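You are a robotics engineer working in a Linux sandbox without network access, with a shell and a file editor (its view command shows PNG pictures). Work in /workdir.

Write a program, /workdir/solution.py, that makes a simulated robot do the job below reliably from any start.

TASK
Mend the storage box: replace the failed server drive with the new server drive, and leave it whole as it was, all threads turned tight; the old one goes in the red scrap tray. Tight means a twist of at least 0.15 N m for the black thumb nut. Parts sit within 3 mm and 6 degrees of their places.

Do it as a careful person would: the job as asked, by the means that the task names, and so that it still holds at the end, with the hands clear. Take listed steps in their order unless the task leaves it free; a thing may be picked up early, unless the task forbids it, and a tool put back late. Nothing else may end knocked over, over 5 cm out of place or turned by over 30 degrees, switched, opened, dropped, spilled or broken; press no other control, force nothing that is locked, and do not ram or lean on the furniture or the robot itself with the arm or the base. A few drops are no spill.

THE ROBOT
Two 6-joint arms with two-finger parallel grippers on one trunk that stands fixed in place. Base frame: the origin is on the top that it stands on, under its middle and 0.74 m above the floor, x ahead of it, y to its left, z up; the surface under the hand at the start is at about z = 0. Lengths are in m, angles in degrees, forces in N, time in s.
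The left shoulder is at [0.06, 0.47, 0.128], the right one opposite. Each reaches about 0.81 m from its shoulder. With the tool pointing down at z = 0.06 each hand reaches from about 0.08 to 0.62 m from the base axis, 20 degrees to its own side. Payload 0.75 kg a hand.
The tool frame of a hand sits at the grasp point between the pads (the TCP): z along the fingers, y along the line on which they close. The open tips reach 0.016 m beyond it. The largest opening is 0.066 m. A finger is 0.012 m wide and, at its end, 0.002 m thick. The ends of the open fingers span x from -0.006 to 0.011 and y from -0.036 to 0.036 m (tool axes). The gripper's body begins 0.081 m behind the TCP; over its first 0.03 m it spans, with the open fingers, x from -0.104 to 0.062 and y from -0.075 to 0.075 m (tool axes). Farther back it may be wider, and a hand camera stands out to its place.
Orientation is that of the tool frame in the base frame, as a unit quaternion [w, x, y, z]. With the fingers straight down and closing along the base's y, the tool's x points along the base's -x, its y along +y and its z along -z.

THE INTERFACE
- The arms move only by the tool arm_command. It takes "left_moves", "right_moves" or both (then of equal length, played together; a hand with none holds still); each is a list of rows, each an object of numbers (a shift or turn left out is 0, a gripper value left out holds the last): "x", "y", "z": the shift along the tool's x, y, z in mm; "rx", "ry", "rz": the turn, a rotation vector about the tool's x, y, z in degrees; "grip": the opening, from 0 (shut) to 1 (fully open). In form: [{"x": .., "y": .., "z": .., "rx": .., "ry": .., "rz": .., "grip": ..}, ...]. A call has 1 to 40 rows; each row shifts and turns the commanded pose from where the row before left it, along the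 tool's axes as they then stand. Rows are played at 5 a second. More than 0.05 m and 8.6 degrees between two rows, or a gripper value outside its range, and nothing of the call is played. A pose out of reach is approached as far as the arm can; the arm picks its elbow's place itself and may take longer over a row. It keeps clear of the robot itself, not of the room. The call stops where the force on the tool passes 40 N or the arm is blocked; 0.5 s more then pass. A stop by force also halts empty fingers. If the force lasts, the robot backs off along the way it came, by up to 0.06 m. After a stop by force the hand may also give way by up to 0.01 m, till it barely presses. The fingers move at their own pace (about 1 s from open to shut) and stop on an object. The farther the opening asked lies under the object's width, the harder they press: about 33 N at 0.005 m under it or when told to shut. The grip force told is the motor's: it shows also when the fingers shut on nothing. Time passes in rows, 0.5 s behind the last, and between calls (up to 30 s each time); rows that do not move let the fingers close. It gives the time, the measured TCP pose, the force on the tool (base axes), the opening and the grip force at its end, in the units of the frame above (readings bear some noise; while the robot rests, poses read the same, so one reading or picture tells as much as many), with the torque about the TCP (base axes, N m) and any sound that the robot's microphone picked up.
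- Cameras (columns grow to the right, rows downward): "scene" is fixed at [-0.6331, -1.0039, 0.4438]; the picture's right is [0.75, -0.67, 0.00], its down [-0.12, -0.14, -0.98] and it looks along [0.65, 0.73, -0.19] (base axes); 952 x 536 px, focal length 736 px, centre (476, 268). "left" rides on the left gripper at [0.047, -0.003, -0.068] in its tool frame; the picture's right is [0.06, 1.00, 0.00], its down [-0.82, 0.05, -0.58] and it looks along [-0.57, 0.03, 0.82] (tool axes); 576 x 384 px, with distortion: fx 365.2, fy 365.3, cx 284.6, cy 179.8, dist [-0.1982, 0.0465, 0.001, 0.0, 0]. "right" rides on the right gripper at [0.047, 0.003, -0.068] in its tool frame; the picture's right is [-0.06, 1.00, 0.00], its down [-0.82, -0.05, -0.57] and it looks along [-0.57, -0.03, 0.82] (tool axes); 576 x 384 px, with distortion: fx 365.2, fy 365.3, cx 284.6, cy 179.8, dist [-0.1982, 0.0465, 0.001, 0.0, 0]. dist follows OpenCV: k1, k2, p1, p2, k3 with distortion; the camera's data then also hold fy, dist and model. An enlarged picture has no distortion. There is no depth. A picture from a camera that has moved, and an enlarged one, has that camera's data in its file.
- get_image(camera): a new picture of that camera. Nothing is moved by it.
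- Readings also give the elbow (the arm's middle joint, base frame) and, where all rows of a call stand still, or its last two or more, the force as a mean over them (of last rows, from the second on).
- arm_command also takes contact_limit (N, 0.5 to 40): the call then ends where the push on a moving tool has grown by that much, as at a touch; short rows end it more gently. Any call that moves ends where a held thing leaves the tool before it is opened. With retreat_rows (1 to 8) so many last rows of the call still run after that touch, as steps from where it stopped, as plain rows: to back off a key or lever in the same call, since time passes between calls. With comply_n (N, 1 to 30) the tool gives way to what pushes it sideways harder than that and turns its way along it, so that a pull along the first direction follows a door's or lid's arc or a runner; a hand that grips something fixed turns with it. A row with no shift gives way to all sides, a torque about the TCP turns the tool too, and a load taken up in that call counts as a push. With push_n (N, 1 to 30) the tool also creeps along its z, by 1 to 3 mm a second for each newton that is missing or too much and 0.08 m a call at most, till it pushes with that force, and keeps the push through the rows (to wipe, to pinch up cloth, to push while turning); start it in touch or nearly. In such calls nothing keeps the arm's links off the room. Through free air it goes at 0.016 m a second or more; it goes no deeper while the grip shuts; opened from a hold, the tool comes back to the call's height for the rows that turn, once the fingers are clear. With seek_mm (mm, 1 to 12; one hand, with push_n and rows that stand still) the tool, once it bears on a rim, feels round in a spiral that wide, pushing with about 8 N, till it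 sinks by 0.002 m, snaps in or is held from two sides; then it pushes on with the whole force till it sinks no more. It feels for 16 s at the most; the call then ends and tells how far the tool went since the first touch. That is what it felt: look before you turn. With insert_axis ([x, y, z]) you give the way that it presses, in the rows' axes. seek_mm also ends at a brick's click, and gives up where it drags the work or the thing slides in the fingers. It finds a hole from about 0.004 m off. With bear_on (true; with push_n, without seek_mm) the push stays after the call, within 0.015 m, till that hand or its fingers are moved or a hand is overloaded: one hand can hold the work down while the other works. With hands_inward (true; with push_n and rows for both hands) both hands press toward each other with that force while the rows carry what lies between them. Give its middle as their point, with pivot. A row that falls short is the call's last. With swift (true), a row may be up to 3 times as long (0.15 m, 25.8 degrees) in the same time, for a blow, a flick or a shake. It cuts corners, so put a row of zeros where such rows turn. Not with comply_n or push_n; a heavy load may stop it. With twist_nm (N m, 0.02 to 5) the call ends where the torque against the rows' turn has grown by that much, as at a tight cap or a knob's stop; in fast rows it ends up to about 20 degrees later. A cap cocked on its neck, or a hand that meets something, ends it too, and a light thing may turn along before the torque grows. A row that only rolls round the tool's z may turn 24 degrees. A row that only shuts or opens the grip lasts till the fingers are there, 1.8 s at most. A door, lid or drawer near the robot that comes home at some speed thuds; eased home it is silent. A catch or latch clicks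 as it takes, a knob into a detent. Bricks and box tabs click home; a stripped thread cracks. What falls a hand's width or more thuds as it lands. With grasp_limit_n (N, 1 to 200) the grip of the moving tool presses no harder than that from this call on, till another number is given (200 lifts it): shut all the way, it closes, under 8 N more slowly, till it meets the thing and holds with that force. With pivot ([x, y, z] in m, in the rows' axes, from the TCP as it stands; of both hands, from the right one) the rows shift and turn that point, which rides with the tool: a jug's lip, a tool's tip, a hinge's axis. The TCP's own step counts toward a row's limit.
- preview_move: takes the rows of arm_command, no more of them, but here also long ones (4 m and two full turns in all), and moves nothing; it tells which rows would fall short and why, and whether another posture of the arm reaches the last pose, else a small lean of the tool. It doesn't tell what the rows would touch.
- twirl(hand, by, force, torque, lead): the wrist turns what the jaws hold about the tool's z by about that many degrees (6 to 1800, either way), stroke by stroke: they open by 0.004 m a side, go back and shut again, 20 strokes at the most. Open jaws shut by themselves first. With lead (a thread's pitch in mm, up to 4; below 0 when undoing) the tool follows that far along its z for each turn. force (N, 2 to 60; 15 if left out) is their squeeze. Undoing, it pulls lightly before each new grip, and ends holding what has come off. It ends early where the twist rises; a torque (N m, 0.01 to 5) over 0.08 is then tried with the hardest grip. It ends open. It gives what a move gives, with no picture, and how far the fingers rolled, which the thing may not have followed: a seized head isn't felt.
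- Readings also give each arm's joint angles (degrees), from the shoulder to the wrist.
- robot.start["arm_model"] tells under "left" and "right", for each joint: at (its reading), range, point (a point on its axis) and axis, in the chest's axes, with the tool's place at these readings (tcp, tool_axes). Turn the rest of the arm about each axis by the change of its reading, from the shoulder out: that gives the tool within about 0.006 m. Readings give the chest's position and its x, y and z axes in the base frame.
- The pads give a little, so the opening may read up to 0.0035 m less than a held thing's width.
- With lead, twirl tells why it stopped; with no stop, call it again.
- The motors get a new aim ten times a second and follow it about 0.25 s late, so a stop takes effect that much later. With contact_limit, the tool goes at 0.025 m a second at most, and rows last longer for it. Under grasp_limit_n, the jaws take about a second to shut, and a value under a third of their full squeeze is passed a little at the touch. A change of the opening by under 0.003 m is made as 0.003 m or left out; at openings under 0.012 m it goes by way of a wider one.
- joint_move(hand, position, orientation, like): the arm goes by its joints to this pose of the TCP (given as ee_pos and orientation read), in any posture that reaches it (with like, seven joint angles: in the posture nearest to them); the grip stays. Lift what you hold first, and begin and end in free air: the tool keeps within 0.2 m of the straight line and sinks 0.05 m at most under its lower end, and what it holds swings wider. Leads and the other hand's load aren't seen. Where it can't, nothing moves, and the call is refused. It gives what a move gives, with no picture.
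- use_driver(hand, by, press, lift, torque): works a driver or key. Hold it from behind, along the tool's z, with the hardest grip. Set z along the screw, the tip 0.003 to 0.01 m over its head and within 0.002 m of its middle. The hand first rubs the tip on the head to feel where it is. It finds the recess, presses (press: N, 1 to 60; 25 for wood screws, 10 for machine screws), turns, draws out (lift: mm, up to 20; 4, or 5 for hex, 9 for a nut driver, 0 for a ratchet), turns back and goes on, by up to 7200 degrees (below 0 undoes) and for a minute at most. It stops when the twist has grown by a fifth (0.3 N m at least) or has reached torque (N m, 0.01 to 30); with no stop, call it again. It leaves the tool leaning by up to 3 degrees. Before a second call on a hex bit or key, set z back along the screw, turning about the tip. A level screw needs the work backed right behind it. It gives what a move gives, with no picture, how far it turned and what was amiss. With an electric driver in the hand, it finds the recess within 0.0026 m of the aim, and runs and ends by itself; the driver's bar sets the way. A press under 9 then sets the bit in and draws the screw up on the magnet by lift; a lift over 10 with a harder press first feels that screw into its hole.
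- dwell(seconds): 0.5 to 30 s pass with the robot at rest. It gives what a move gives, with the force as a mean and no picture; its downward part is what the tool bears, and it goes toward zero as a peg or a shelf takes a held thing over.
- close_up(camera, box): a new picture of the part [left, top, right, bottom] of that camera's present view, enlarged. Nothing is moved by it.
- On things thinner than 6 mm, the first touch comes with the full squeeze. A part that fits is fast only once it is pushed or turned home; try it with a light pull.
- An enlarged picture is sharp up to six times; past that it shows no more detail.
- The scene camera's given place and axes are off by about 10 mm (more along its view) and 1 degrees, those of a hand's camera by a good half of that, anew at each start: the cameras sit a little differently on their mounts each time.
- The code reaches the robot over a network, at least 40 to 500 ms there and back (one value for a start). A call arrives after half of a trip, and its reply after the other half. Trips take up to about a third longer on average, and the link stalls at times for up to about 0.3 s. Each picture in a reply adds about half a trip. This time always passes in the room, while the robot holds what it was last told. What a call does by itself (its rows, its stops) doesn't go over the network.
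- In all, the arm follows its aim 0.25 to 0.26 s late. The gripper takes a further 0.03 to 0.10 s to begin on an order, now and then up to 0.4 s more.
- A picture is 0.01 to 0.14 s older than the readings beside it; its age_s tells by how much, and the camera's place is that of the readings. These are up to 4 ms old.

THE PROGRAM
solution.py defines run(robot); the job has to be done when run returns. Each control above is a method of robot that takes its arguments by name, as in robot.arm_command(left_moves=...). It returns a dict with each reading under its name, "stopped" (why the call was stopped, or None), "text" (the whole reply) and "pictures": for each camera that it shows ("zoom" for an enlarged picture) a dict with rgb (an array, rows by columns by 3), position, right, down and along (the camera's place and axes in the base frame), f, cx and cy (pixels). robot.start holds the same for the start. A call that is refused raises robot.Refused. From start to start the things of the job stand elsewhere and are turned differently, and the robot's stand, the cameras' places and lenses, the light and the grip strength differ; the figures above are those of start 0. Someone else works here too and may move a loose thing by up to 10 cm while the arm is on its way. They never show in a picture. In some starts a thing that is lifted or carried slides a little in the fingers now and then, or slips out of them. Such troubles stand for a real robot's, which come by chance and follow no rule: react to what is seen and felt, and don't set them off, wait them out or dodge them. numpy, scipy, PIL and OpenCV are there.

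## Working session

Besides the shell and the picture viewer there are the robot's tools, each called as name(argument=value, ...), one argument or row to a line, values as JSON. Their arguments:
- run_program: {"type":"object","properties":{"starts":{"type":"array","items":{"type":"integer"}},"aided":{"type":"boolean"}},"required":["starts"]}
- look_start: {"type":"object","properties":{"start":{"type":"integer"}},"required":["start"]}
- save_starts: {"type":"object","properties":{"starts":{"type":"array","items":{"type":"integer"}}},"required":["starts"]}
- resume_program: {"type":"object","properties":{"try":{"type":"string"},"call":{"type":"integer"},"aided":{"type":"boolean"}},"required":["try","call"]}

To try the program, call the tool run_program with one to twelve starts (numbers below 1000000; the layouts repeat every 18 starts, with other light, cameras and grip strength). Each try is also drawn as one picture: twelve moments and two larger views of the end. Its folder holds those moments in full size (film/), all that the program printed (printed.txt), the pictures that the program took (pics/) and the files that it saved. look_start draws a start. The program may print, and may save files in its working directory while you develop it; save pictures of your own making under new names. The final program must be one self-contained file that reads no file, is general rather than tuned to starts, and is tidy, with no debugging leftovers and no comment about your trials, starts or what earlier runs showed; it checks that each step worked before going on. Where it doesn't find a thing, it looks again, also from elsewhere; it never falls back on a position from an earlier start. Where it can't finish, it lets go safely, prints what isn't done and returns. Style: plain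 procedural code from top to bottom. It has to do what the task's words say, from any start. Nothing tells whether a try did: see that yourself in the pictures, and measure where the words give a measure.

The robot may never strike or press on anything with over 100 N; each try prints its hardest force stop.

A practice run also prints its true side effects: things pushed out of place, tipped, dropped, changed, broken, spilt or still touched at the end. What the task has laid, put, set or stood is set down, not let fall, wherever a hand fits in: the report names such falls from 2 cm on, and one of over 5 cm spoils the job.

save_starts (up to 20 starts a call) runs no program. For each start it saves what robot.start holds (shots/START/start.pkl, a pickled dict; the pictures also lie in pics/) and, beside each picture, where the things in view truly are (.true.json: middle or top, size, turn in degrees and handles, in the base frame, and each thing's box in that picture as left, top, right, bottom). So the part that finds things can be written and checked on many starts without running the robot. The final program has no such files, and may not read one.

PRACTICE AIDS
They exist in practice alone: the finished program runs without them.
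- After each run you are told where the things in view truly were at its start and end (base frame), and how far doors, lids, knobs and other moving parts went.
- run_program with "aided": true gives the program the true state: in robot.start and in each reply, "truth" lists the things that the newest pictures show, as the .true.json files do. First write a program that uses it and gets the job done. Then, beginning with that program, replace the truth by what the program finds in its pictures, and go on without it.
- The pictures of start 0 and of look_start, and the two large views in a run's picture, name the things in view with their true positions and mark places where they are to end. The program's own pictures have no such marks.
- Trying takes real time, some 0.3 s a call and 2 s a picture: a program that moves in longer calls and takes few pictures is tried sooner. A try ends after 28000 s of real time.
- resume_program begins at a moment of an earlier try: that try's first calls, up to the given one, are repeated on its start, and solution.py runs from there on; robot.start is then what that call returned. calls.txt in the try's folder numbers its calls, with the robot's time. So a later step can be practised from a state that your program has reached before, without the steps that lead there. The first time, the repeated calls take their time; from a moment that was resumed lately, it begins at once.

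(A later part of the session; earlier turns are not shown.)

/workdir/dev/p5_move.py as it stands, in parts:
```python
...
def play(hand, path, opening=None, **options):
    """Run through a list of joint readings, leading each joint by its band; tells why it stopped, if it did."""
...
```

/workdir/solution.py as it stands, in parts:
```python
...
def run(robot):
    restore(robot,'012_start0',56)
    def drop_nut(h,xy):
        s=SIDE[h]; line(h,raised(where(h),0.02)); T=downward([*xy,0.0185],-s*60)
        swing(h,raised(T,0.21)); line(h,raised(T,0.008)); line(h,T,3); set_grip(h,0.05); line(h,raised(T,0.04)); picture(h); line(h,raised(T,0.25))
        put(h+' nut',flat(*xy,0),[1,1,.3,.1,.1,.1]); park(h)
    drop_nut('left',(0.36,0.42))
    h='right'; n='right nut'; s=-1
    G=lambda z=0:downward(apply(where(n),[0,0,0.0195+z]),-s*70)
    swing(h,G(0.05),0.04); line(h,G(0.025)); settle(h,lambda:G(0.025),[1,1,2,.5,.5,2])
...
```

```bash
cd /workdir/dev && cat p3_see.py p4_filter.py
```

```text
# ---------------------------------------------------------------- matching models to pictures

def project(pic, points):
    x, y = points[..., 0] / points[..., 2], points[..., 1] / points[..., 2]
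    if pic.get("dist") is not None:
        k1, k2, p1, p2 = pic["dist"][:4]
        r2 = x * x + y * y
        g = 1 + k1 * r2 + k2 * r2 * r2
        x, y = x * g + 2 * p1 * x * y + p2 * (r2 + 2 * x * x), y * g + p1 * (r2 + 2 * y * y) + 2 * p2 * x * y
    return np.stack([pic["f"] * x + pic["cx"], pic.get("fy", pic["f"]) * y + pic["cy"]], -1)


def in_view(pic, points, border=3):
    """The pixels of points given in camera axes, and which of them the picture shows."""
    ahead = (points[..., 2] > 0.02) & (np.hypot(points[..., 0], points[..., 1]) < 1.3 * points[..., 2])
    u = project(pic, np.where(ahead[..., None], points, [0, 0, 1.0]))
    size = np.array(pic["rgb"].shape[1::-1])
    seen = ahead & (u > border).all(-1) & (u < size - 1 - border).all(-1)
    u = np.clip(u, 0, size - 1)
    if "hidden" in pic:
        seen &= pic["hidden"][u[..., 1].astype(int), u[..., 0].astype(int)] == 0
    return u, seen


def cast(solids, eye, rays):
    """Where rays from eye first meet the solids, with the tone and the face that they meet."""
    reach, tone, face = np.full(len(rays), np.inf), np.full(len(rays), TABLE), np.full(len(rays), -1)
    rays = np.where(np.abs(rays) < 1e-9, 1e-9, rays)
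    for kind, g, shade in solids:
        if kind == "box":
            a, b = (g[:3] - eye) / rays, (g[3:] - eye) / rays
            near = np.minimum(a, b)
            enter, leave, side = near.max(1), np.maximum(a, b).min(1), near.argmax(1)
        else:
            e = eye[:2] - g[:2]
            square, along = rays[:, 0]**2 + rays[:, 1]**2, rays[:, :2] @ e
            root = along * along - square * (e @ e - g[2]**2)
            half = np.sqrt(np.maximum(root, 0))
            a, b = (g[3] - eye[2]) / rays[:, 2], (g[4] - eye[2]) / rays[:, 2]
            cap, wall = np.minimum(a, b), (-along - half) / square
            enter, side = np.maximum(cap, wall), np.where(cap > wall, 2, 3)
            leave = np.where(root > 0, np.minimum(np.maximum(a, b), (half - along) / square), -np.inf)
        hit = (enter < leave) & (enter > 0) & (enter < reach)
        reach[hit], tone[hit], face[hit] = enter[hit], shade, side[hit]
    return reach, tone, face


def outline(solids, eye, focal):
    """Points about five pixels apart along all edges of the solids, and their directions."""
    points, ways = [], []

    def count(middle, length, least):
        return int(np.clip(length * focal / max(np.linalg.norm(middle - eye), 0.04) / 5, least, 150))

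    def add_line(p, q):
        n = count((p + q) / 2, np.linalg.norm(q - p), 1)
        points.append(p + np.outer((np.arange(n) + 0.5) / n, q - p))
        ways.append(np.tile(unit(q - p), (n, 1)))

    for kind, g, _ in solids:
        if kind == "box":
            for a, i, j in itertools.product(range(3), (0, 3), (0, 3)):
                p = g[:3].copy()
                p[a - 1], p[a - 2] = g[(a - 1) % 3 + i], g[(a - 2) % 3 + j]
                add_line(p, p + np.eye(3)[a] * (g[a + 3] - g[a]))
            continue
        for z in g[3:] if kind == "cylinder" else g[4:]:
            t = np.linspace(0, 2 * np.pi, count(np.r_[g[:2], z], 8 * g[2], 10), endpoint=False)
            points.append(np.c_[g[0] + g[2] * np.cos(t), g[1] + g[2] * np.sin(t), 0 * t + z])
            ways.append(np.c_[-np.sin(t), np.cos(t), 0 * t])
        if kind == "cylinder":
            e = eye[:2] - g[:2]
            for s in (1, -1):
                t = np.arctan2(e[1], e[0]) + s * np.arccos(min(1, g[2] / np.linalg.norm(e)))
                flank = g[:2] + g[2] * np.array([np.cos(t), np.sin(t)])
                add_line(np.r_[flank, g[3]], np.r_[flank, g[4]])
    return np.vstack(points), np.vstack(ways)


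def pixels(pic, T, points, ways):
    """The pixels of edge points, and the directions across the edges."""
    u = project(pic, apply(T, points))
    t = unit(project(pic, apply(T, points + 1e-4 * ways)) - u)
    return u, np.c_[-t[:, 1], t[:, 0]]


def visible_edges(pic, solids, T, others):
    """The edge points that should show, with the sense of their contrast and their weight."""
    eye = inv(T)[:3, 3]
    points, ways = outline(solids, eye, pic["f"])
    seen = in_view(pic, apply(T, points))[1]
    points, ways = points[seen], ways[seen]
    Q = apply(T, points)
    across = np.c_[pixels(pic, T, points, ways)[1], 0 * Q[:, 0]] * Q[:, 2:] * 1.2 / pic["f"]
    rays = np.vstack([Q, Q - across, Q + across])
    reach, tone, face = cast(solids, eye, rays @ T[:3, :3])
    for more, pose in others:
        reach2, tone2, face2 = cast(more, inv(pose)[:3, 3], rays @ pose[:3, :3])
        hit = reach2 < reach
        reach[hit], tone[hit], face[hit] = reach2[hit], tone2[hit], face2[hit] + 10
    depth = (np.minimum(reach, 99).reshape(3, -1) - 1) * np.linalg.norm(Q, axis=1)
    contrast, face = np.diff(tone.reshape(3, -1)[1:], axis=0)[0], face.reshape(3, -1)
    keep = (depth[0] > -0.0003) & ((contrast != 0) | (face[1] != face[2]) | (np.abs(depth[1] - depth[2]) > 0.004))
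    contrast = contrast[keep]
    return points[keep], ways[keep], np.sign(contrast) * (np.abs(contrast) > 0.33), np.where(contrast != 0, 1, 0.4)


def edge_strength(pic, u, normals, sense, reach):
    """The strength of an edge at each half pixel along the normals."""
    if "channels" not in pic:
        r, g, b = cv2.split(cv2.GaussianBlur(pic["rgb"].astype(np.float32), (0, 0), 0.7))
        pic["channels"] = np.dstack([0.299 * r + 0.587 * g + 0.114 * b, g - (r + b) / 2, 0.7 * (r - b)])
    steps = np.arange(-reach - 1, reach + 1.01, 0.5)
    profile = 0
    for along in (-1.5, 0, 1.5):
        start = u + along * np.c_[normals[:, 1], -normals[:, 0]]
        xy = (start[:, None] + steps[None, :, None] * normals[:, None]).astype(np.float32)
        profile = profile + cv2.remap(pic["channels"], xy, None, cv2.INTER_CUBIC, borderMode=cv2.BORDER_REPLICATE) / 3
    slope = profile[:, 2:] - profile[:, :-2]
    return steps[1:-1], np.linalg.norm(slope, axis=2) * (slope[..., 0] * sense[:, None] >= 0)


def edge_candidates(pic, u, normals, sense, reach):
    """The places and the worth of the four strongest edges along each normal."""
    steps, strength = edge_strength(pic, u, normals, sense, reach)
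    a, b, c = strength[:, :-2], strength[:, 1:-1], strength[:, 2:]
    peak = np.where((b > a) & (b >= c) & (b > 2.5), b, 0)
    place = steps[1:-1] + 0.25 * (a - c) / np.minimum(a - 2 * b + c, -1e-6)
    best = np.argsort(-peak, axis=1)[:, :4]
    peak, place = np.take_along_axis(peak, best, 1), np.take_along_axis(place, best, 1)
    return np.where(peak > 0, place, 0), peak**2 / (peak**2 + 64)


def edge_jacobian(pic, T, points, normals, centre):
    u = project(pic, apply(T, points))
    moved = [project(pic, apply(T @ nudge(e, centre), points)) for e in np.eye(6) * 1e-3]
    return u, ((np.array(moved) - u) * normals).sum(2).T * 1e3


def coarse_match(pic, edges, T, centre, doubt):
    """Of many poses that the doubt allows, the one whose edges best meet those of the picture."""
    points, ways, sense, weight = edges
    u, normals = pixels(pic, T, points, ways)
    J = edge_jacobian(pic, T, points, normals, centre)[1] @ np.linalg.cholesky(doubt)
    _, spread, axes = np.linalg.svd(J / np.sqrt(len(J)), full_matrices=False)
    reach = int(min(4 * np.linalg.norm(spread) + 4, 90))
    steps, strength = edge_strength(pic, u, normals, sense, reach)
    strength = (strength**2 / (strength**2 + 150)).astype(np.float32)
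    rng, rows = np.random.default_rng(0), np.arange(len(u))
    best, scatter = np.zeros((1, 6)), np.full(6, 1.3)
    for blur in np.geomspace(max(spread[0] / 4, 1.5), 1.2, 4):
        smooth = cv2.GaussianBlur(strength, (int(blur * 6) * 2 + 1, 1), blur * 2) * weight[:, None]
        tries = np.vstack([best, best[rng.integers(len(best), size=2500)] + rng.normal(size=(2500, 6)) * scatter @ axes])
        column = np.clip(np.round((tries @ J.T - steps[0]) * 2).astype(int), 0, len(steps) - 1)
        worth = smooth[rows, column].sum(1) * (1 - 0.004 * (tries**2).sum(1))
        best, scatter = tries[np.argsort(-worth)[:25]], np.minimum(0.8, 1.2 * blur / (spread + 1e-6))
    return T @ nudge(np.linalg.cholesky(doubt) @ best[0], centre)


def match(pic, edges_at, expected, centre, doubt):
    """Fit a model's edges to a picture, starting from its expected pose in camera axes."""
    T, prior = expected, np.linalg.inv(doubt)
    edges = edges_at(T)
    if len(edges[0]) < 12:
        return None
    T = coarse_match(pic, edges, T, centre, doubt)
    for reach, width in ((8, 2.5), (4, 1.3), (3, 0.7)):
        points, ways, sense, weight = edges_at(T)
        if len(points) < 12:
            return None
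        start, normals = pixels(pic, T, points, ways)
        places, worth = edge_candidates(pic, start, normals, sense, reach)
        for _ in range(5):
            u, J = edge_jacobian(pic, T, points, normals, centre)
            miss = places - ((u - start) * normals).sum(1)[:, None]
            chance = worth * np.exp(-0.5 * (miss / width)**2)
            share = chance / (chance.sum(1, keepdims=True) + 0.15) * weight[:, None] / (6 * width**2)
            info, pull = (J.T * share.sum(1)) @ J, J.T @ (share * miss).sum(1)
            step = np.linalg.solve(info + prior, pull - prior @ offset(expected, T, centre))
            last, T = T, T @ nudge(step, centre)
    good = chance.max(1) > 0.15
    return {"pose": last, "info": info, "pull": pull, "score": (good * weight).sum() / weight.sum(),
            "count": (good * weight).sum(), "pixels": u, "good": good}


def finger_edges(pic, T, width):
    points, ways, sense = [], [], []
    for s in (1, -1):
        corners = FINGER * [1, s, 1] + [0, s * width / 2, 0]
        for p, q, shares in zip(corners, corners[1:], ((0.3, 0.95, 30), (0.2, 0.8, 8), (0.05, 0.95, 40))):
            points.append(p + np.outer(np.linspace(*shares), q - p))
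            ways.append(np.tile(unit(q - p), (shares[2], 1)))
            sense.append(np.full(shares[2], s))
    points, ways, sense = np.vstack(points), np.vstack(ways), np.concatenate(sense)
    seen = in_view({k: v for k, v in pic.items() if k != "hidden"}, apply(T, points))[1]
    return points[seen], ways[seen], sense[seen], np.ones(seen.sum())


def finger_mask(pic, T, width):
    mask = np.zeros(pic["rgb"].shape[:2], np.uint8)
    corners = np.vstack([FINGER, KNUCKLE, FINGER[:1]])
    rim = np.vstack([np.linspace(p, q, 12) for p, q in zip(corners, corners[1:])])
    for s in (1, -1):
        Q = apply(T, rim * [1, s, 1] + [0, s * width / 2, 0])
        Q[:, 2] = np.maximum(Q[:, 2], np.hypot(Q[:, 0], Q[:, 1]) / 1.5)
        cv2.fillPoly(mask, [np.round(project(pic, Q)).astype(np.int32)], 1)
    grow = 2 * int(pic["f"] / 73) + 1
    return cv2.dilate(mask, np.ones((grow, grow), np.uint8))


# ---------------------------------------------------------------- the filter
# Its blocks: for each arm the joints' offsets, their slack, their sag and the camera's mounting;
# for each part a nudge of its pose, which is given relative to its owner (a part, a hand or the table).

def add_block(name, spread, mean=0.0):
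    """Start a block of the filter afresh."""
    if name not in S["block"]:
        S["block"][name] = np.arange(len(S["x"]), len(S["x"]) + 6)
        S["x"], S["P"] = np.pad(S["x"], (0, 6)), np.pad(S["P"], (0, 6))
    k = S["block"][name]
    S["P"][k], S["P"][:, k], S["x"][k] = 0, 0, mean
    loosen(name, spread)


def loosen(name, spread):
    k = S["block"][name]
    S["P"][k, k] += np.square(spread)


def value(name):
    return S["x"][S["block"][name]]


def put(name, pose, spread, owner=None):
    """Enter a part at a pose relative to its owner."""
    add_block(name, spread)
    S["parts"][name] = {"pose": pose, "owner": owner}


def joint_error(hand, q):
    lever = np.sin(np.radians([0, q[1] + ELBOW_BEND, q[1] + q[2], 0, q[1] + q[2] + q[4], 0]))
    return value(hand + " offset") + value(hand + " slack") + value(hand + " sag") * lever


def where(name):
    """The believed pose of a part, of a hand, or of a hand's camera, in the base frame."""
    if name is None:
        return np.eye(4)
    if name in SIDE:
        q = S[name]["q"]
        return forward(name, q + joint_error(name, q))
    if name.endswith(" camera"):
        hand = name.split()[0]
        return where(hand) @ S[hand]["mount"] @ nudge(value(name))
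    part = S["parts"][name]
    return where(part["owner"]) @ part["pose"] @ nudge(value(name))


def blocks_of(name):
    if name is None:
        return set()
    if name in SIDE:
        return {name + " offset", name + " slack", name + " sag"}
    return {name} | blocks_of(name.split()[0] if name.endswith(" camera") else S["parts"][name]["owner"])


def relative(base, name, centre=ORIGIN):
    """The pose of name in base's axes, and its derivative by the filter's state."""
    T = inv(where(base)) @ where(name)
    J = np.zeros((6, len(S["x"])))
    for block in blocks_of(base) ^ blocks_of(name):
        for k in S["block"][block]:
            S["x"][k] += 1e-3
            J[:, k] = offset(T, inv(where(base)) @ where(name), centre) * 1e3
            S["x"][k] -= 1e-3
    return T, J


def absorb(base, name, centre, pose, info, pull=np.zeros(6)):
    """Take in a measurement of name in base's axes: a pose, its information and the fit's remaining pull."""
    before, P = S["x"].copy(), S["P"]
    for _ in range(3):
        T, J = relative(base, name, centre)
        gain = P @ J.T @ np.linalg.inv(np.eye(6) + info @ J @ P @ J.T)
        S["x"] = before + gain @ (pull + info @ (offset(T, pose, centre) + J @ (S["x"] - before)))
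    P = P - gain @ info @ J @ P
    S["P"] = (P + P.T) / 2


def hand_to(name, owner, spread):
    """Give a part another owner, where it stands."""
    T, J = relative(owner, name)
    k = S["block"][name]
    change = np.eye(len(S["x"]))
    change[k] = J
    S["P"], S["x"][k] = change @ S["P"] @ change.T, 0
    S["parts"][name] = {"pose": T, "owner": owner}
    loosen(name, spread)


def picture(hand, box=None):
    if box is None:
        pic = dict(S["robot"].get_image(camera=hand)["pictures"][hand])
    else:
        pic = dict(S["robot"].close_up(camera=hand, box=[int(b) for b in box])["pictures"]["zoom"])
    pic["hand"] = hand
    pic["hidden"] = finger_mask(pic, inv(where(hand + " camera")) @ where(hand), S[hand]["width"])
    return pic


def measure(pic, name, edges_at, centre, least):
    """Match a model and, if the picture bears it out, let the filter learn from it."""
    camera = pic["hand"] + " camera"
    T, J = relative(camera, name, centre)
    found = match(pic, edges_at, T, centre, 1.5 * J @ S["P"] @ J.T + np.diag(FIT_FLOOR**2 * 4))
    if found is None or found["score"] < least:
        return None
    soften = np.linalg.inv(np.eye(6) + found["info"] @ np.diag(FIT_FLOOR**2))
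    absorb(camera, name, centre, found["pose"], soften @ found["info"], soften @ found["pull"])
    return found


def see_fingers(pic):
    hand = pic["hand"]
    found = measure(pic, hand, lambda T: finger_edges(pic, T, S[hand]["width"]), ORIGIN, 0.6)
    pic["hidden"] = finger_mask(pic, inv(where(hand + " camera")) @ where(hand), S[hand]["width"])
    return found


def see(pic, name, along=(), least=0.55):
    """Find a part in a picture; the parts named in along count as fixed to it."""
    eye = inv(where(pic["hand"] + " camera"))
    solids = list(MODEL[name])
    for part in along:
        solids += shifted(MODEL[part], inv(where(name)) @ where(part))
    others = [(MODEL[n], eye @ where(n)) for n in S["parts"] if n != name and n not in along]
    points = visible_edges(pic, solids, eye @ where(name), others)[0]
    if len(points) < 12:
        return None
    return measure(pic, name, lambda T: visible_edges(pic, solids, T, others), points.mean(0), least)
```

```bash
cd /workdir/dev && cat p5_move.py devaid.py core.py x1.py sh.py
```

```text
# ---------------------------------------------------------------- moving the arms
# A joint only follows once its aim leads it by its dead band. For each arm the program keeps the joint
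# readings q, the lead that the aim has at present, and the bands, which it learns on the way.

def read_pose(reply, hand):
    w, x, y, z = reply[hand + "_orientation"]
    return frame(reply[hand + "_ee_pos"], Rotation.from_quat([x, y, z, w]).as_matrix())


def take_reply(reply):
    """Note the readings of a reply; the rounded joint angles are refined with the tool's pose."""
    S["reply"] = reply
    for hand in SIDE:
        arm = S[hand]
        q = np.delete(np.array(reply[hand + "_joint angles"], float), 2)
        J = joint_jacobian(hand, q)
        q = q + np.linalg.solve(J.T @ J + 2 * np.eye(6), J.T @ gap(read_pose(reply, hand), forward(hand, q)))
        travel = np.abs(q - arm.get("q", q))
        moved = S["block"][hand + " slack"][travel > 0.12]
        S["P"][moved], S["P"][:, moved], S["x"][moved] = 0, 0, 0
        loosen(hand + " slack", SLACK * (travel > 0.12))
        loosen(hand + " offset", 0.06 * SLACK * np.sqrt(travel.max()))
        arm.update(q=q, width=reply[hand + "_gripper_width"])
    return reply


def begin(robot):
    S.clear()
    S.update(robot=robot, x=np.zeros(0), P=np.zeros((0, 0)), block={}, parts={})
    for hand in SIDE:
        pic = robot.start["pictures"][hand]
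        axes = Rotation.from_matrix(np.array([pic["right"], pic["down"], pic["along"]]).T).as_matrix()
        S[hand] = {"mount": inv(read_pose(robot.start, hand)) @ frame(pic["position"], axes), "lead": np.zeros(6),
                   "band": np.array([0.33, 0.5, 0.42, 0.18, 0.1, 0.36]), "doubt": np.array([np.diag([0.16, 0.01])] * 6)}
        add_block(hand + " offset", [1, 0.6, 0.8, 2.2, 2.2, 3])
        add_block(hand + " slack", SLACK)
        add_block(hand + " sag", [0, 0.2, 0.4, 0, 0.2, 0], [0, 0.1, 0.4, 0, 0.1, 0])
        add_block(hand + " camera", [2, 2, 5.5, 0.6, 0.6, 0.6])
    take_reply(robot.start)


def readings_for(hand, T):
    """The joint readings at which the tool truly stands at T."""
    q = inverse(hand, T)
    return q - joint_error(hand, q)


def margin(hand, T):
    """By how many degrees a pose keeps off the nearest limit of a joint."""
    q = readings_for(hand, T)
    return min((q - JOINT_LOW).min(), (JOINT_HIGH - q).min())


def rows_through(hand, aims):
    poses = [forward(hand, q) for q in aims]
    return [dict(zip(("x", "y", "z", "rx", "ry", "rz"), offset(A, B).tolist())) for A, B in zip(poses, poses[1:])]


def play(hand, path, opening=None, **options):
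    """Run through a list of joint readings, leading each joint by its band; tells why it stopped, if it did."""
    arm = S[hand]
    aims, goal, way = [arm["q"] + arm["lead"]], arm["q"], np.zeros(6)
    for q in path:
        moves = np.abs(q - goal) > 0.03
        way, goal = np.where(moves, np.sign(q - goal), way), np.where(moves, q, goal)
        aims.append(goal + arm["band"] * way)
    aims += [aims[-1], goal]
    rows = rows_through(hand, aims)
    if opening is not None:
        rows[0]["grip"] = opening / FULL_OPENING
    distance = np.abs(goal - arm["q"]).max()
    stopped = take_reply(S["robot"].arm_command(**{hand + "_moves": rows}, **options))["stopped"]
    if stopped:
        forget_lead(hand)
        return stopped
    arm["lead"] = goal - arm["q"]
    for j in range(6):
        doubt = arm["doubt"][j]
        doubt += np.diag([0.001 + (0.015 * distance)**2, 0.00002 + (0.001 * distance)**2])
        if way[j]:
            sense = np.array([1, way[j]])
            gain = doubt @ sense / (sense @ doubt @ sense + 0.14**2)
            doubt -= np.outer(gain, sense @ doubt)
            bias, wider = gain * (goal[j] - arm["q"][j])
            arm["lead"][j] -= bias
            arm["band"][j] = np.clip(arm["band"][j] + wider, 0.03, 1.2)
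    return None


def forget_lead(hand):
    S[hand]["lead"] = np.zeros(6)
    S[hand]["doubt"][:, 0, 0] += 0.1


def line(hand, T, step=20.0, **options):
    """Move the tool along a straight line, step millimetres a row."""
    A = where(hand)
    way = gap(T, A)
    n = int(np.clip(np.ceil(max(np.linalg.norm(way[:3]) / step, np.linalg.norm(way[3:]) / 6)), 1, 35))
    shares = np.arange(1, n + 1) / n
    if n > 1:
        shares = np.r_[0.3 / n, shares[:-1], 1 - 0.3 / n, 1]
    return play(hand, [readings_for(hand, between(A, T, s)) for s in shares], **options)


def swing(hand, T, opening=None):
    """Move through free air by the joints."""
    start, goal = S[hand]["q"], readings_for(hand, T)
    fine = np.linspace(start, goal, 41)
    poses = [forward(hand, q) for q in fine]
    steps = np.array([np.linalg.norm(gap(A, B).reshape(2, 3), axis=1) for A, B in zip(poses, poses[1:])])
    n = int(np.ceil(40 * (steps / [28, 6.5]).max())) + 1
    path = [start + (goal - start) * s for s in np.r_[0.3, np.arange(1, n), n - 0.3, n] / n]
    for part in np.array_split(path, len(path) // 36 + 1):
        stopped = play(hand, part, opening)
        if stopped:
            raise Trouble("the %s arm was stopped on its way: %s" % (hand, stopped))


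def settle(hand, goal, limits, point=ORIGIN, tries=8):
    """Bring a point of the tool within limits (base axes) of where the tool pose goal() has it."""
    arm = S[hand]
    for attempt in range(tries + 1):
        now = where(hand) @ frame(point)
        miss = gap(goal() @ frame(point), now) / limits
        if np.abs(miss).max() < 1 or attempt == tries:
            return np.abs(miss).max()
        J = joint_jacobian(hand, arm["q"])
        J[:3] += np.cross(np.radians(J[3:].T), (now[:3, 3] - where(hand)[:3, 3]) * 1000).T
        J /= np.asarray(limits, float)[:, None]
        best = (np.inf, None)
        for used in itertools.product((0, 1), repeat=6):
            A = J * used
            step = np.linalg.solve(A.T @ A + 0.05 * np.eye(6), A.T @ miss)
            cost = np.sum((miss - A @ step)**2) + np.sum((0.1 * A)**2)
            if any(used) and cost < best[0]:
                best = (cost, step)
        play(hand, [arm["q"] + best[1]])


def set_grip(hand, opening, **options):
    rows = [{"grip": opening / FULL_OPENING}]
    take_reply(S["robot"].arm_command(**{hand + "_moves": rows}, **options))
    return S[hand]["width"]

np.set_printoptions(precision=2,suppress=True,linewidth=170)
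DEV=dict(n=0,calls=0,truth={},base='')
class Spy:
    def __init__(s,r): s.r=r; s.start=r.start; s.Refused=r.Refused; note_truth(r.start)
    def __getattr__(s,k):
        f=getattr(s.r,k)
        def g(**kw):
            r=f(**kw); DEV['calls']+=1; note_truth(r)
            if 'time' in r:
                DEV['time']=r['time']
                extra=r['text'].split('chest axes')[1].split('\n',1)[1:]
                if extra: print('   [%d %s] %s'%(DEV['calls'],k,extra[0].replace('\n',' | ')[:330]))
            return r
        return g
def note_truth(r):
    if r.get('truth'): DEV['truth']=r['truth']
def state(): return copy.deepcopy({k:v for k,v in S.items() if k not in('robot','reply')})
def checkpoint(tag):
    take_reply(S['robot'].dwell(seconds=0.5))
    pickle.dump((state(),dict(DEV)),open('ck_%d.pkl'%DEV['calls'],'wb')); print('CHECKPOINT',tag,'call',DEV['calls'],'time',DEV['time'])
def restore(robot,run,call):
    st,dv=pickle.load(open('/workdir/runs/%s/ck_%d.pkl'%(run,call),'rb')); S.clear(); S.update(st); DEV.update(dv); DEV['n']=0; DEV['calls']=0
    S['robot']=Spy(robot); take_reply(robot.start)
_picture=picture
def picture(hand,box=None):
    pic=_picture(hand,box); DEV['n']+=1; pic['n']=DEV['n']
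    p={k:v for k,v in pic.items() if k not in('rgb','hidden')}; p['png']=cv2.imencode('.png',pic['rgb'])[1]
    pickle.dump((p,state(),DEV['truth']),open('pic%03d.pkl'%DEV['n'],'wb')); return pic
def loadpic(run,n,keep_state=False):
    p,st,tr=pickle.load(open('/workdir/runs/%s/pic%03d.pkl'%(run,n),'rb')); p['rgb']=cv2.imdecode(p.pop('png'),1)
    if not keep_state: S.clear(); S.update(st); DEV['truth']=tr
    p['hidden']=finger_mask(p,inv(where(p['hand']+' camera'))@where(p['hand']),st[p['hand']]['width']); return p
_match=match
def match(*a):
    DEV['last']=f=_match(*a); return f
_measure=measure
def measure(pic,name,edges_at,centre,least):
    T=inv(where(pic['hand']+' camera'))@where(name); r=_measure(pic,name,edges_at,centre,least); f=DEV['last']
    if f is None: print('   pic',pic.get('n'),name,'no edges')
    else:
        print('   pic',pic.get('n'),pic['hand'],name,'score %.2f n %d'%(f['score'],f['count']),offset(T,f['pose'],centre),'' if r else 'REJECTED')
        pic.setdefault('fits',[]).append(f)
        if 'robot' in S: cv2.imwrite('fit%03d.jpg'%pic['n'],overlay(pic)[:,:,::-1])
    return r
def overlay(pic,sc=1,g=1):
    im=cv2.resize((255*(pic['rgb']/255.)**g).astype(np.uint8),None,fx=sc,fy=sc,interpolation=cv2.INTER_CUBIC)
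    for f in pic.get('fits',[]):
        for u,ok in zip(f['pixels'],f['good']):
            cv2.circle(im,tuple(int(a) for a in np.round(((u+.5)*sc-.5)*4)),3,(0,255,0) if ok else (255,0,255),-1,cv2.LINE_AA,2)
    return im
def truth(name):
    return [t for t in DEV['truth'] if name in t['name']]
def print_truth():
    for t in DEV['truth']: print('   T',{k:v for k,v in t.items() if k!='box'})
def spread(name):
    k=S['block'][name]; return np.sqrt(S['P'][k,k])
def aim(hand,target,yaw,lean,dist,row=-0.12):
    T=downward(ORIGIN,yaw,lean); T[:3,3]=np.array(target)-apply(T@S[hand]['mount'],[0,row*dist,dist]); return T
# development loader: all pN files in one namespace, plus logging and checkpoints
import glob as _g, pickle, os, sys, time, copy
for _f in sorted(_g.glob('/workdir/dev/p[0-9]_*.py')): exec(compile(open(_f).read(),_f,'exec'))
exec(compile(open('/workdir/dev/devaid.py').read(),'devaid.py','exec'))
from core import *
def roll(hand,turn,before=(),after=(),**options):
    n=int(np.ceil(abs(turn)/22)); rows=list(before)+[{'rz':turn/n}]*n+list(after)
    r=take_reply(S['robot'].arm_command(**{hand+'_moves':rows},**options)); return r
def park(h): swing(h,downward([0.28,0.42*SIDE[h],0.3],-SIDE[h]*30))
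def survey(target,name,along=(),views=None,hands=SIDE):
    for h in hands:
        s=SIDE[h]
        for yaw,lean,d in views or ((10,0,0.23),(40,15,0.27),(70,25,0.28),(100,10,0.23),(130,15,0.25),(165,0,0.22)):
            T=aim(h,target,-s*yaw,lean,d)
            if margin(h,T)<-2: print('skip',h,yaw,margin(h,T)); continue
            swing(h,T); p=picture(h)
            if name: see(p,name,along)
        swing(h,downward([0.28,0.42*s,0.3],-s*60))
# usage: sh.py run n1,n2,... [cols] [scale] [gamma]   (fit overlays if n has an f suffix)
import sys
from core import *
from viz import mosaic
run=sys.argv[1]; L=sys.argv[2].split(','); cols=int(sys.argv[3]) if len(sys.argv)>3 else 3; sc=float(sys.argv[4]) if len(sys.argv)>4 else 1; g=float(sys.argv[5]) if len(sys.argv)>5 else 1
ims=[]
for n in L:
    if n.endswith('f'): im=cv2.imread('/workdir/runs/%s/fit%03d.jpg'%(run,int(n[:-1])))[:,:,::-1]
    elif n.endswith('m'): im=cv2.imread(sorted(__import__('glob').glob('/workdir/runs/%s/film/*'%run))[int(n[:-1])])[:,:,::-1]; im=cv2.resize(im,(576,int(576*im.shape[0]/im.shape[1])))
    else: im=loadpic(run,int(n))['rgb']
    ims.append((255*(im/255.)**g).astype(np.uint8))
mosaic(ims,cols,sc=sc,labels=L)
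```

```bash
cd /workdir/dev && ls ../runs/013_start0 ../runs/013_start0/film && cat ../runs/013_start0/calls.txt | cut -c1-200 | sed -n 50,75p; python sh.py 013_start0 1,2f,3,4f,5f,6f 3 1 0.7
```

```text
../runs/013_start0:
calls.txt
ck_65.pkl
film
film.png
fit002.jpg
fit004.jpg
fit005.jpg
fit006.jpg
fit007.jpg
fit008.jpg
fit009.jpg
fit010.jpg
pic001.pkl
pic002.pkl
pic003.pkl
pic004.pkl
pic005.pkl
pic006.pkl
pic007.pkl
pic008.pkl
pic009.pkl
pic010.pkl
pics
printed.txt
solution.py

../runs/013_start0/film:
00_81s.png
01_92s.png
02_111s.png
03_128s.png
04_144s.png
05_162s.png
06_196s.png
07_221s.png
08_248s.png
09_281s.png
10_333s.png
11_354s.png
50 106.2 s arm_command
51 107.4 s arm_command
52 110.9 s arm_command
53 112.3 s arm_command
54 113.7 s arm_command
55 117.6 s arm_command
56 119.2 s arm_command
57 120.5 s arm_command
58 127.6 s arm_command
59 131.3 s arm_command
60 133.7 s arm_command
61 134.8 s arm_command
62 136.8 s arm_command
63 137.1 s get_image
64 141.0 s arm_command
65 143.8 s arm_command
66 149.1 s arm_command
67 151.1 s arm_command
68 152.4 s arm_command
69 152.7 s get_image
70 155.3 s arm_command
71 157.5 s arm_command
72 158.9 s arm_command
73 162.4 s arm_command
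74 166.4 s arm_command
75 167.8 s arm_command
```

View /workdir/pics/a.png

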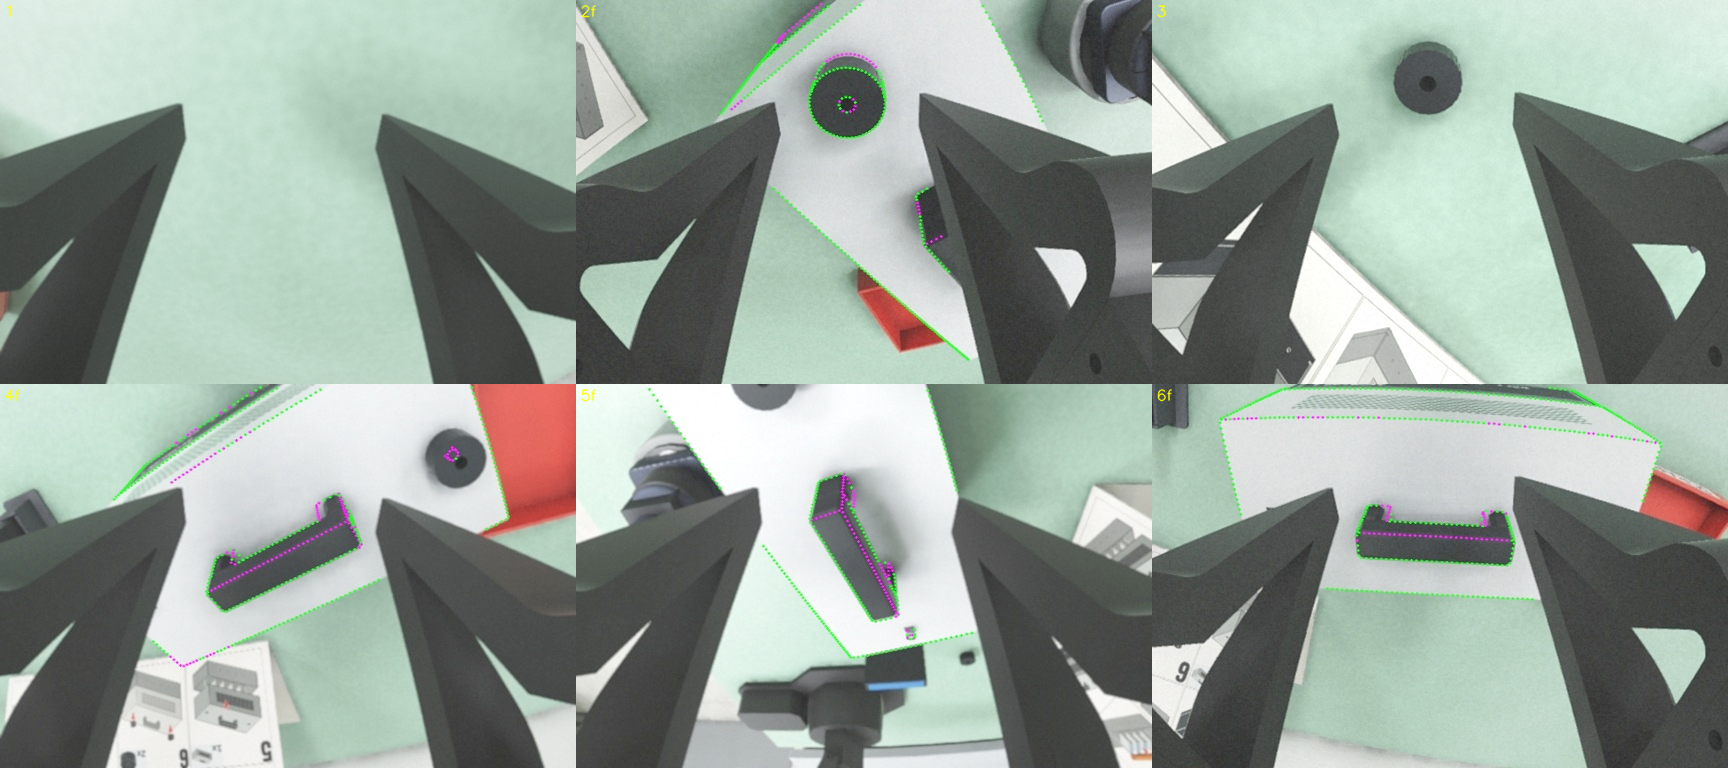

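```bash
cd /workdir && grep dwell runs/012_start0/calls.txt runs/013_start0/calls.txt runs/011_start0/calls.txt; grep CHECK runs/012_start0/printed.txt; ls runs/012_start0; head -5 runs/012_start0/calls.txt
```

```text
runs/012_start0/calls.txt:29 68.7 s dwell
runs/012_start0/calls.txt:37 82.4 s dwell
runs/012_start0/calls.txt:93 194.7 s dwell
runs/013_start0/calls.txt:29 68.7 s dwell
runs/013_start0/calls.txt:37 82.4 s dwell
runs/013_start0/calls.txt:121 293.5 s dwell
runs/011_start0/calls.txt:29 68.7 s dwell
runs/011_start0/calls.txt:37 82.4 s dwell
runs/011_start0/calls.txt:40 147.8 s dwell
CHECKPOINT nut off call 56 time 194.7
calls.txt
ck_56.pkl
film
film.png
pic001.pkl
pics
printed.txt
solution.py
1 3.7 s arm_command
2 8.6 s arm_command
3 10.0 s arm_command
4 10.3 s get_image
5 11.9 s arm_command
```

```bash
cd /workdir && cp runs/012_start0/ck_56.pkl runs/012_start0/ck_93.pkl && sed -i "s/DEV\['n'\]=0; DEV\['calls'\]=0/DEV['n']=0; DEV['calls']=call/" dev/devaid.py && sed -i "s/restore(robot,'012_start0',56)/restore(robot,'012_start0',93)/" solution.py && python - <<'E'
import re
p='/workdir/dev/p5_move.py'; s=open(p).read()
s=s.replace('''        play(hand, [arm["q"] + best[1]])''','''        play(hand, [arm["q"] + best[1] / max(1, np.abs(best[1]).max() / 2.5)])''')
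open(p,'w').write(s)
E
```

```text
(no output)
```

resume_program(
  try="012_start0",
  call=93,
  aided=true,
)

```text
start 0: the program ran to its end; ended at 497 s after 130 calls; force stops 0; side effects: none; picture: runs/014_start0/film.png
truly, at the start (base frame, m): storage box chassis middle [0.154, 0.017, 0.079], turned -76.0 degrees; storage box hood middle [0.154, 0.017, 0.125], turned -76.0 degrees; new server drive middle [0.158, -0.245, 0.054], turned -90.0 degrees; black thumb nut middle [0.132, 0.105, 0.158], turned -76.0 degrees; black thumb nut middle [0.176, -0.07, 0.158], turned -76.0 degrees; red scrap tray middle [0.193, 0.245, 0.018], turned -90.0 degrees; leaflet middle [0.457, -0.28, 0.133], turned -93.0 degrees
truly, at the end (base frame, m): storage box chassis middle [0.154, 0.018, 0.079], turned -76.0 degrees; orange clamp bar middle [0.154, 0.018, 0.123], turned -76.0 degrees; fan bridge middle [0.154, 0.018, 0.139], turned -76.0 degrees; storage box hood middle [0.404, 0.169, 0.056], turned -50.0 degrees; server drive middle [0.141, 0.07, 0.066], turned -76.0 degrees; server drive middle [0.15, 0.035, 0.066], turned -76.0 degrees; new server drive middle [0.158, -0.245, 0.054], turned -90.0 degrees; server drive middle [0.167, -0.034, 0.066], turned -76.0 degrees; black thumb nut middle [0.264, -0.359, 0.008], turned -3.0 degrees; failed server drive middle [0.159, 0.0, 0.066], turned -76.0 degrees; leaflet middle [0.457, -0.28, 0.133], turned -93.0 degrees; red scrap tray middle [0.193, 0.245, 0.018], turned -90.0 degrees
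104]}
   T {'name': 'black thumb nut', 'centre': [0.357, 0.418, 0.008], 'size': [0.024, 0.024, 0.015], 'yaw': 29.0, 'tilt': 0, 'foot_top_z': [0.0, 0.015]}
   T {'name': 'black thumb nut', 'centre': [0.264, -0.359, 0.008], 'size': [0.024, 0.024, 0.015], 'yaw': -3.0, 'tilt': 0, 'foot_top_z': [0.0, 0.015]}
   T {'name': 'leaflet', 'centre': [0.457, -0.28, 0.133], 'size': [0.42, 0.193, 0.265], 'yaw': -93.0, 'tilt': 0, 'foot_top_z': [0.0, 0.265]}
   T {'name': 'red scrap tray', 'centre': [0.193, 0.245, 0.018], 'size': [0.14, 0.17, 0.035], 'yaw': -90.0, 'tilt': 0, 'foot_top_z': [0.0, 0.035]}
CHECKPOINT hood off call 197 time 438.0
   T {'name': 'storage box chassis', 'centre': [0.154, 0.018, 0.079], 'size': [0.22, 0.104, 0.157], 'yaw': -76.0, 'tilt': 0, 'foot_top_z': [0.0, 0.157]}
   T {'name': 'fan bridge', 'centre': [0.154, 0.018, 0.139], 'size': [0.2, 0.052, 0.018], 'yaw': -76.0, 'tilt': 0, 'foot_top_z': [0.13, 0.148]}
   T {'name': 'storage box hood', 'centre': [0.404, 0.169, 0.056], 'size': [0.22, 0.104, 0.112], 'yaw': -50.0, 'tilt': 0, 'foot_top_z': [0.0, 0.112]}
   T {'name': 'server drive', 'centre': [0.141, 0.07, 0.066], 'size': [0.015, 0.07, 0.1], 'yaw': -76.0, 'tilt': 0, 'foot_top_z': [0.016, 0.116]}
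   T {'name': 'server drive', 'centre': [0.15, 0.035, 0.066], 'size': [0.015, 0.07, 0.1], 'yaw': -76.0, 'tilt': 0, 'foot_top_z': [0.016, 0.116]}
   T {'name': 'new server drive', 'centre': [0.158, -0.245, 0.054], 'size': [0.015, 0.07, 0.1], 'yaw': -90.0, 'tilt': 0, 'foot_top_z': [0.004, 0.104]}
   T {'name': 'server drive', 'centre': [0.167, -0.034, 0.066], 'size': [0.015, 0.07, 0.1], 'yaw': -76.0, 'tilt': 0, 'foot_top_z': [0.016, 0.116]}
   T {'name': 'black thumb nut', 'centre': [0.357, 0.418, 0.008], 'size': [0.024, 0.024, 0.015], 'yaw': 29.0, 'tilt': 0, 'foot_top_z': [0.0, 0.015]}
   T {'name': 'black thumb nut', 'centre': [0.264, -0.359, 0.008], 'size': [0.024, 0.024, 0.015], 'yaw': -3.0, 'tilt': 0, 'foot_top_z': [0.0, 0.015]}
   T {'name': 'failed server drive', 'centre': [0.159, 0.0, 0.066], 'size': [0.015, 0.07, 0.1], 'yaw': -76.0, 'tilt': 0, 'foot_top_z': [0.016, 0.116]}
   T {'name': 'scrap tray', 'top': [0.193, 0.245, 0.004], 'size': [0.13, 0.16], 'yaw': -90.0}
   T {'name': 'leaflet', 'centre': [0.457, -0.28, 0.133], 'size': [0.42, 0.193, 0.265], 'yaw': -93.0, 'tilt': 0, 'foot_top_z': [0.0, 0.265]}
   T {'name': 'red scrap tray', 'centre': [0.193, 0.245, 0.018], 'size': [0.14, 0.17, 0.035], 'yaw': -90.0, 'tilt': 0, 'foot_top_z': [0.0, 0.035]}
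```

```bash
cd /workdir/dev && cat ../runs/014_start0/printed.txt | cut -c1-200 | grep -v "  T "; grep "clamp bar" ../runs/014_start0/printed.txt; ls ../runs/014_start0; python sh.py 014_start0 13,14,15,16,17,18,19,20,21 3 1 0.7
```

```text
   pic 2 right chassis score 0.87 n 278 [-0.46  0.23  0.31 -0.07  0.11  0.05] 
6 pull [-0.11  0.   -0.   -0.04 -0.11  0.34] [1.6, 3.5, -5.0] 0.0228
7 pull [ 0.49  0.62  3.03  0.15 -0.05  0.18] [2.2, 5.0, 1.4] 0.0215
   pic 4 left chassis score 0.83 n 271 [-0.62 -0.2   0.57  0.1   0.08 -0.23] 
   pic 5 left chassis score 0.80 n 190 [ 0.26  0.61  0.22 -0.03 -0.01  0.12] 
   pic 6 right chassis score 0.91 n 292 [-0.01  0.09 -0.02  0.04  0.   -0.15] 
   pic 7 right chassis score 0.85 n 215 [ 0.05 -0.1   0.5  -0.3  -0.1  -0.1 ] 
CHECKPOINT nuts off call 168 time 381.6
22.27653196422935 22.26394131223985
   pic 8 left hood score 0.79 n 137 [-0.12 -0.48  0.09  0.49 -0.1   0.13] 
   pic 9 left hood score 0.79 n 218 [ 0.55 -0.56 -0.15  0.36  0.06 -0.23] 
0.0155 [ 0.53 -0.36  0.21 -0.18  0.02  0.11]
   pic 10 left hood score 0.80 n 158 [ 0.93 -0.72 -0.11  0.24  0.25  0.18] 
0.01 [ 0.12  0.57 -4.    0.36  0.06  0.08] [0.2, -0.5, -4.5] 0.0155
0.04 [-0.33  0.13 -1.65  0.4   0.02 -0.11] [1.0, -0.1, -3.4] 0.0155
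0.07 [-0.64  1.63 -0.83  0.47  0.18  0.02] [-1.1, 0.2, -2.7] 0.0155
0.1 [ 0.31 -1.49 -0.46 -0.09 -0.03 -0.25] [0.5, -4.8, 1.2] 0.0155
   pic 11 left hood score 0.79 n 157 [ 0.06 -0.03 -0.02 -0.02 -0.09 -0.01] 
CHECKPOINT hood up call 187 time 414.6
[ 0.22 -1.77 -1.66 -0.07 -0.3   0.04] [0.3, 0.6, -2.2]
   pic 12 left hood score 0.85 n 177 [-1.42 -0.23 -0.21  0.33  0.07 -0.1 ] 
CHECKPOINT hood off call 197 time 438.0
calls.txt
ck_168.pkl
ck_187.pkl
ck_197.pkl
film
film.png
fit002.jpg
fit004.jpg
fit005.jpg
fit006.jpg
fit007.jpg
fit008.jpg
fit009.jpg
fit010.jpg
fit011.jpg
fit012.jpg
pic001.pkl
pic002.pkl
pic003.pkl
pic004.pkl
pic005.pkl
pic006.pkl
pic007.pkl
pic008.pkl
pic009.pkl
pic010.pkl
pic011.pkl
pic012.pkl
pic013.pkl
pic014.pkl
pic015.pkl
pic016.pkl
pic017.pkl
pic018.pkl
pic019.pkl
pic020.pkl
pic021.pkl
pic022.pkl
pic023.pkl
pic024.pkl
pics
printed.txt
solution.py
```

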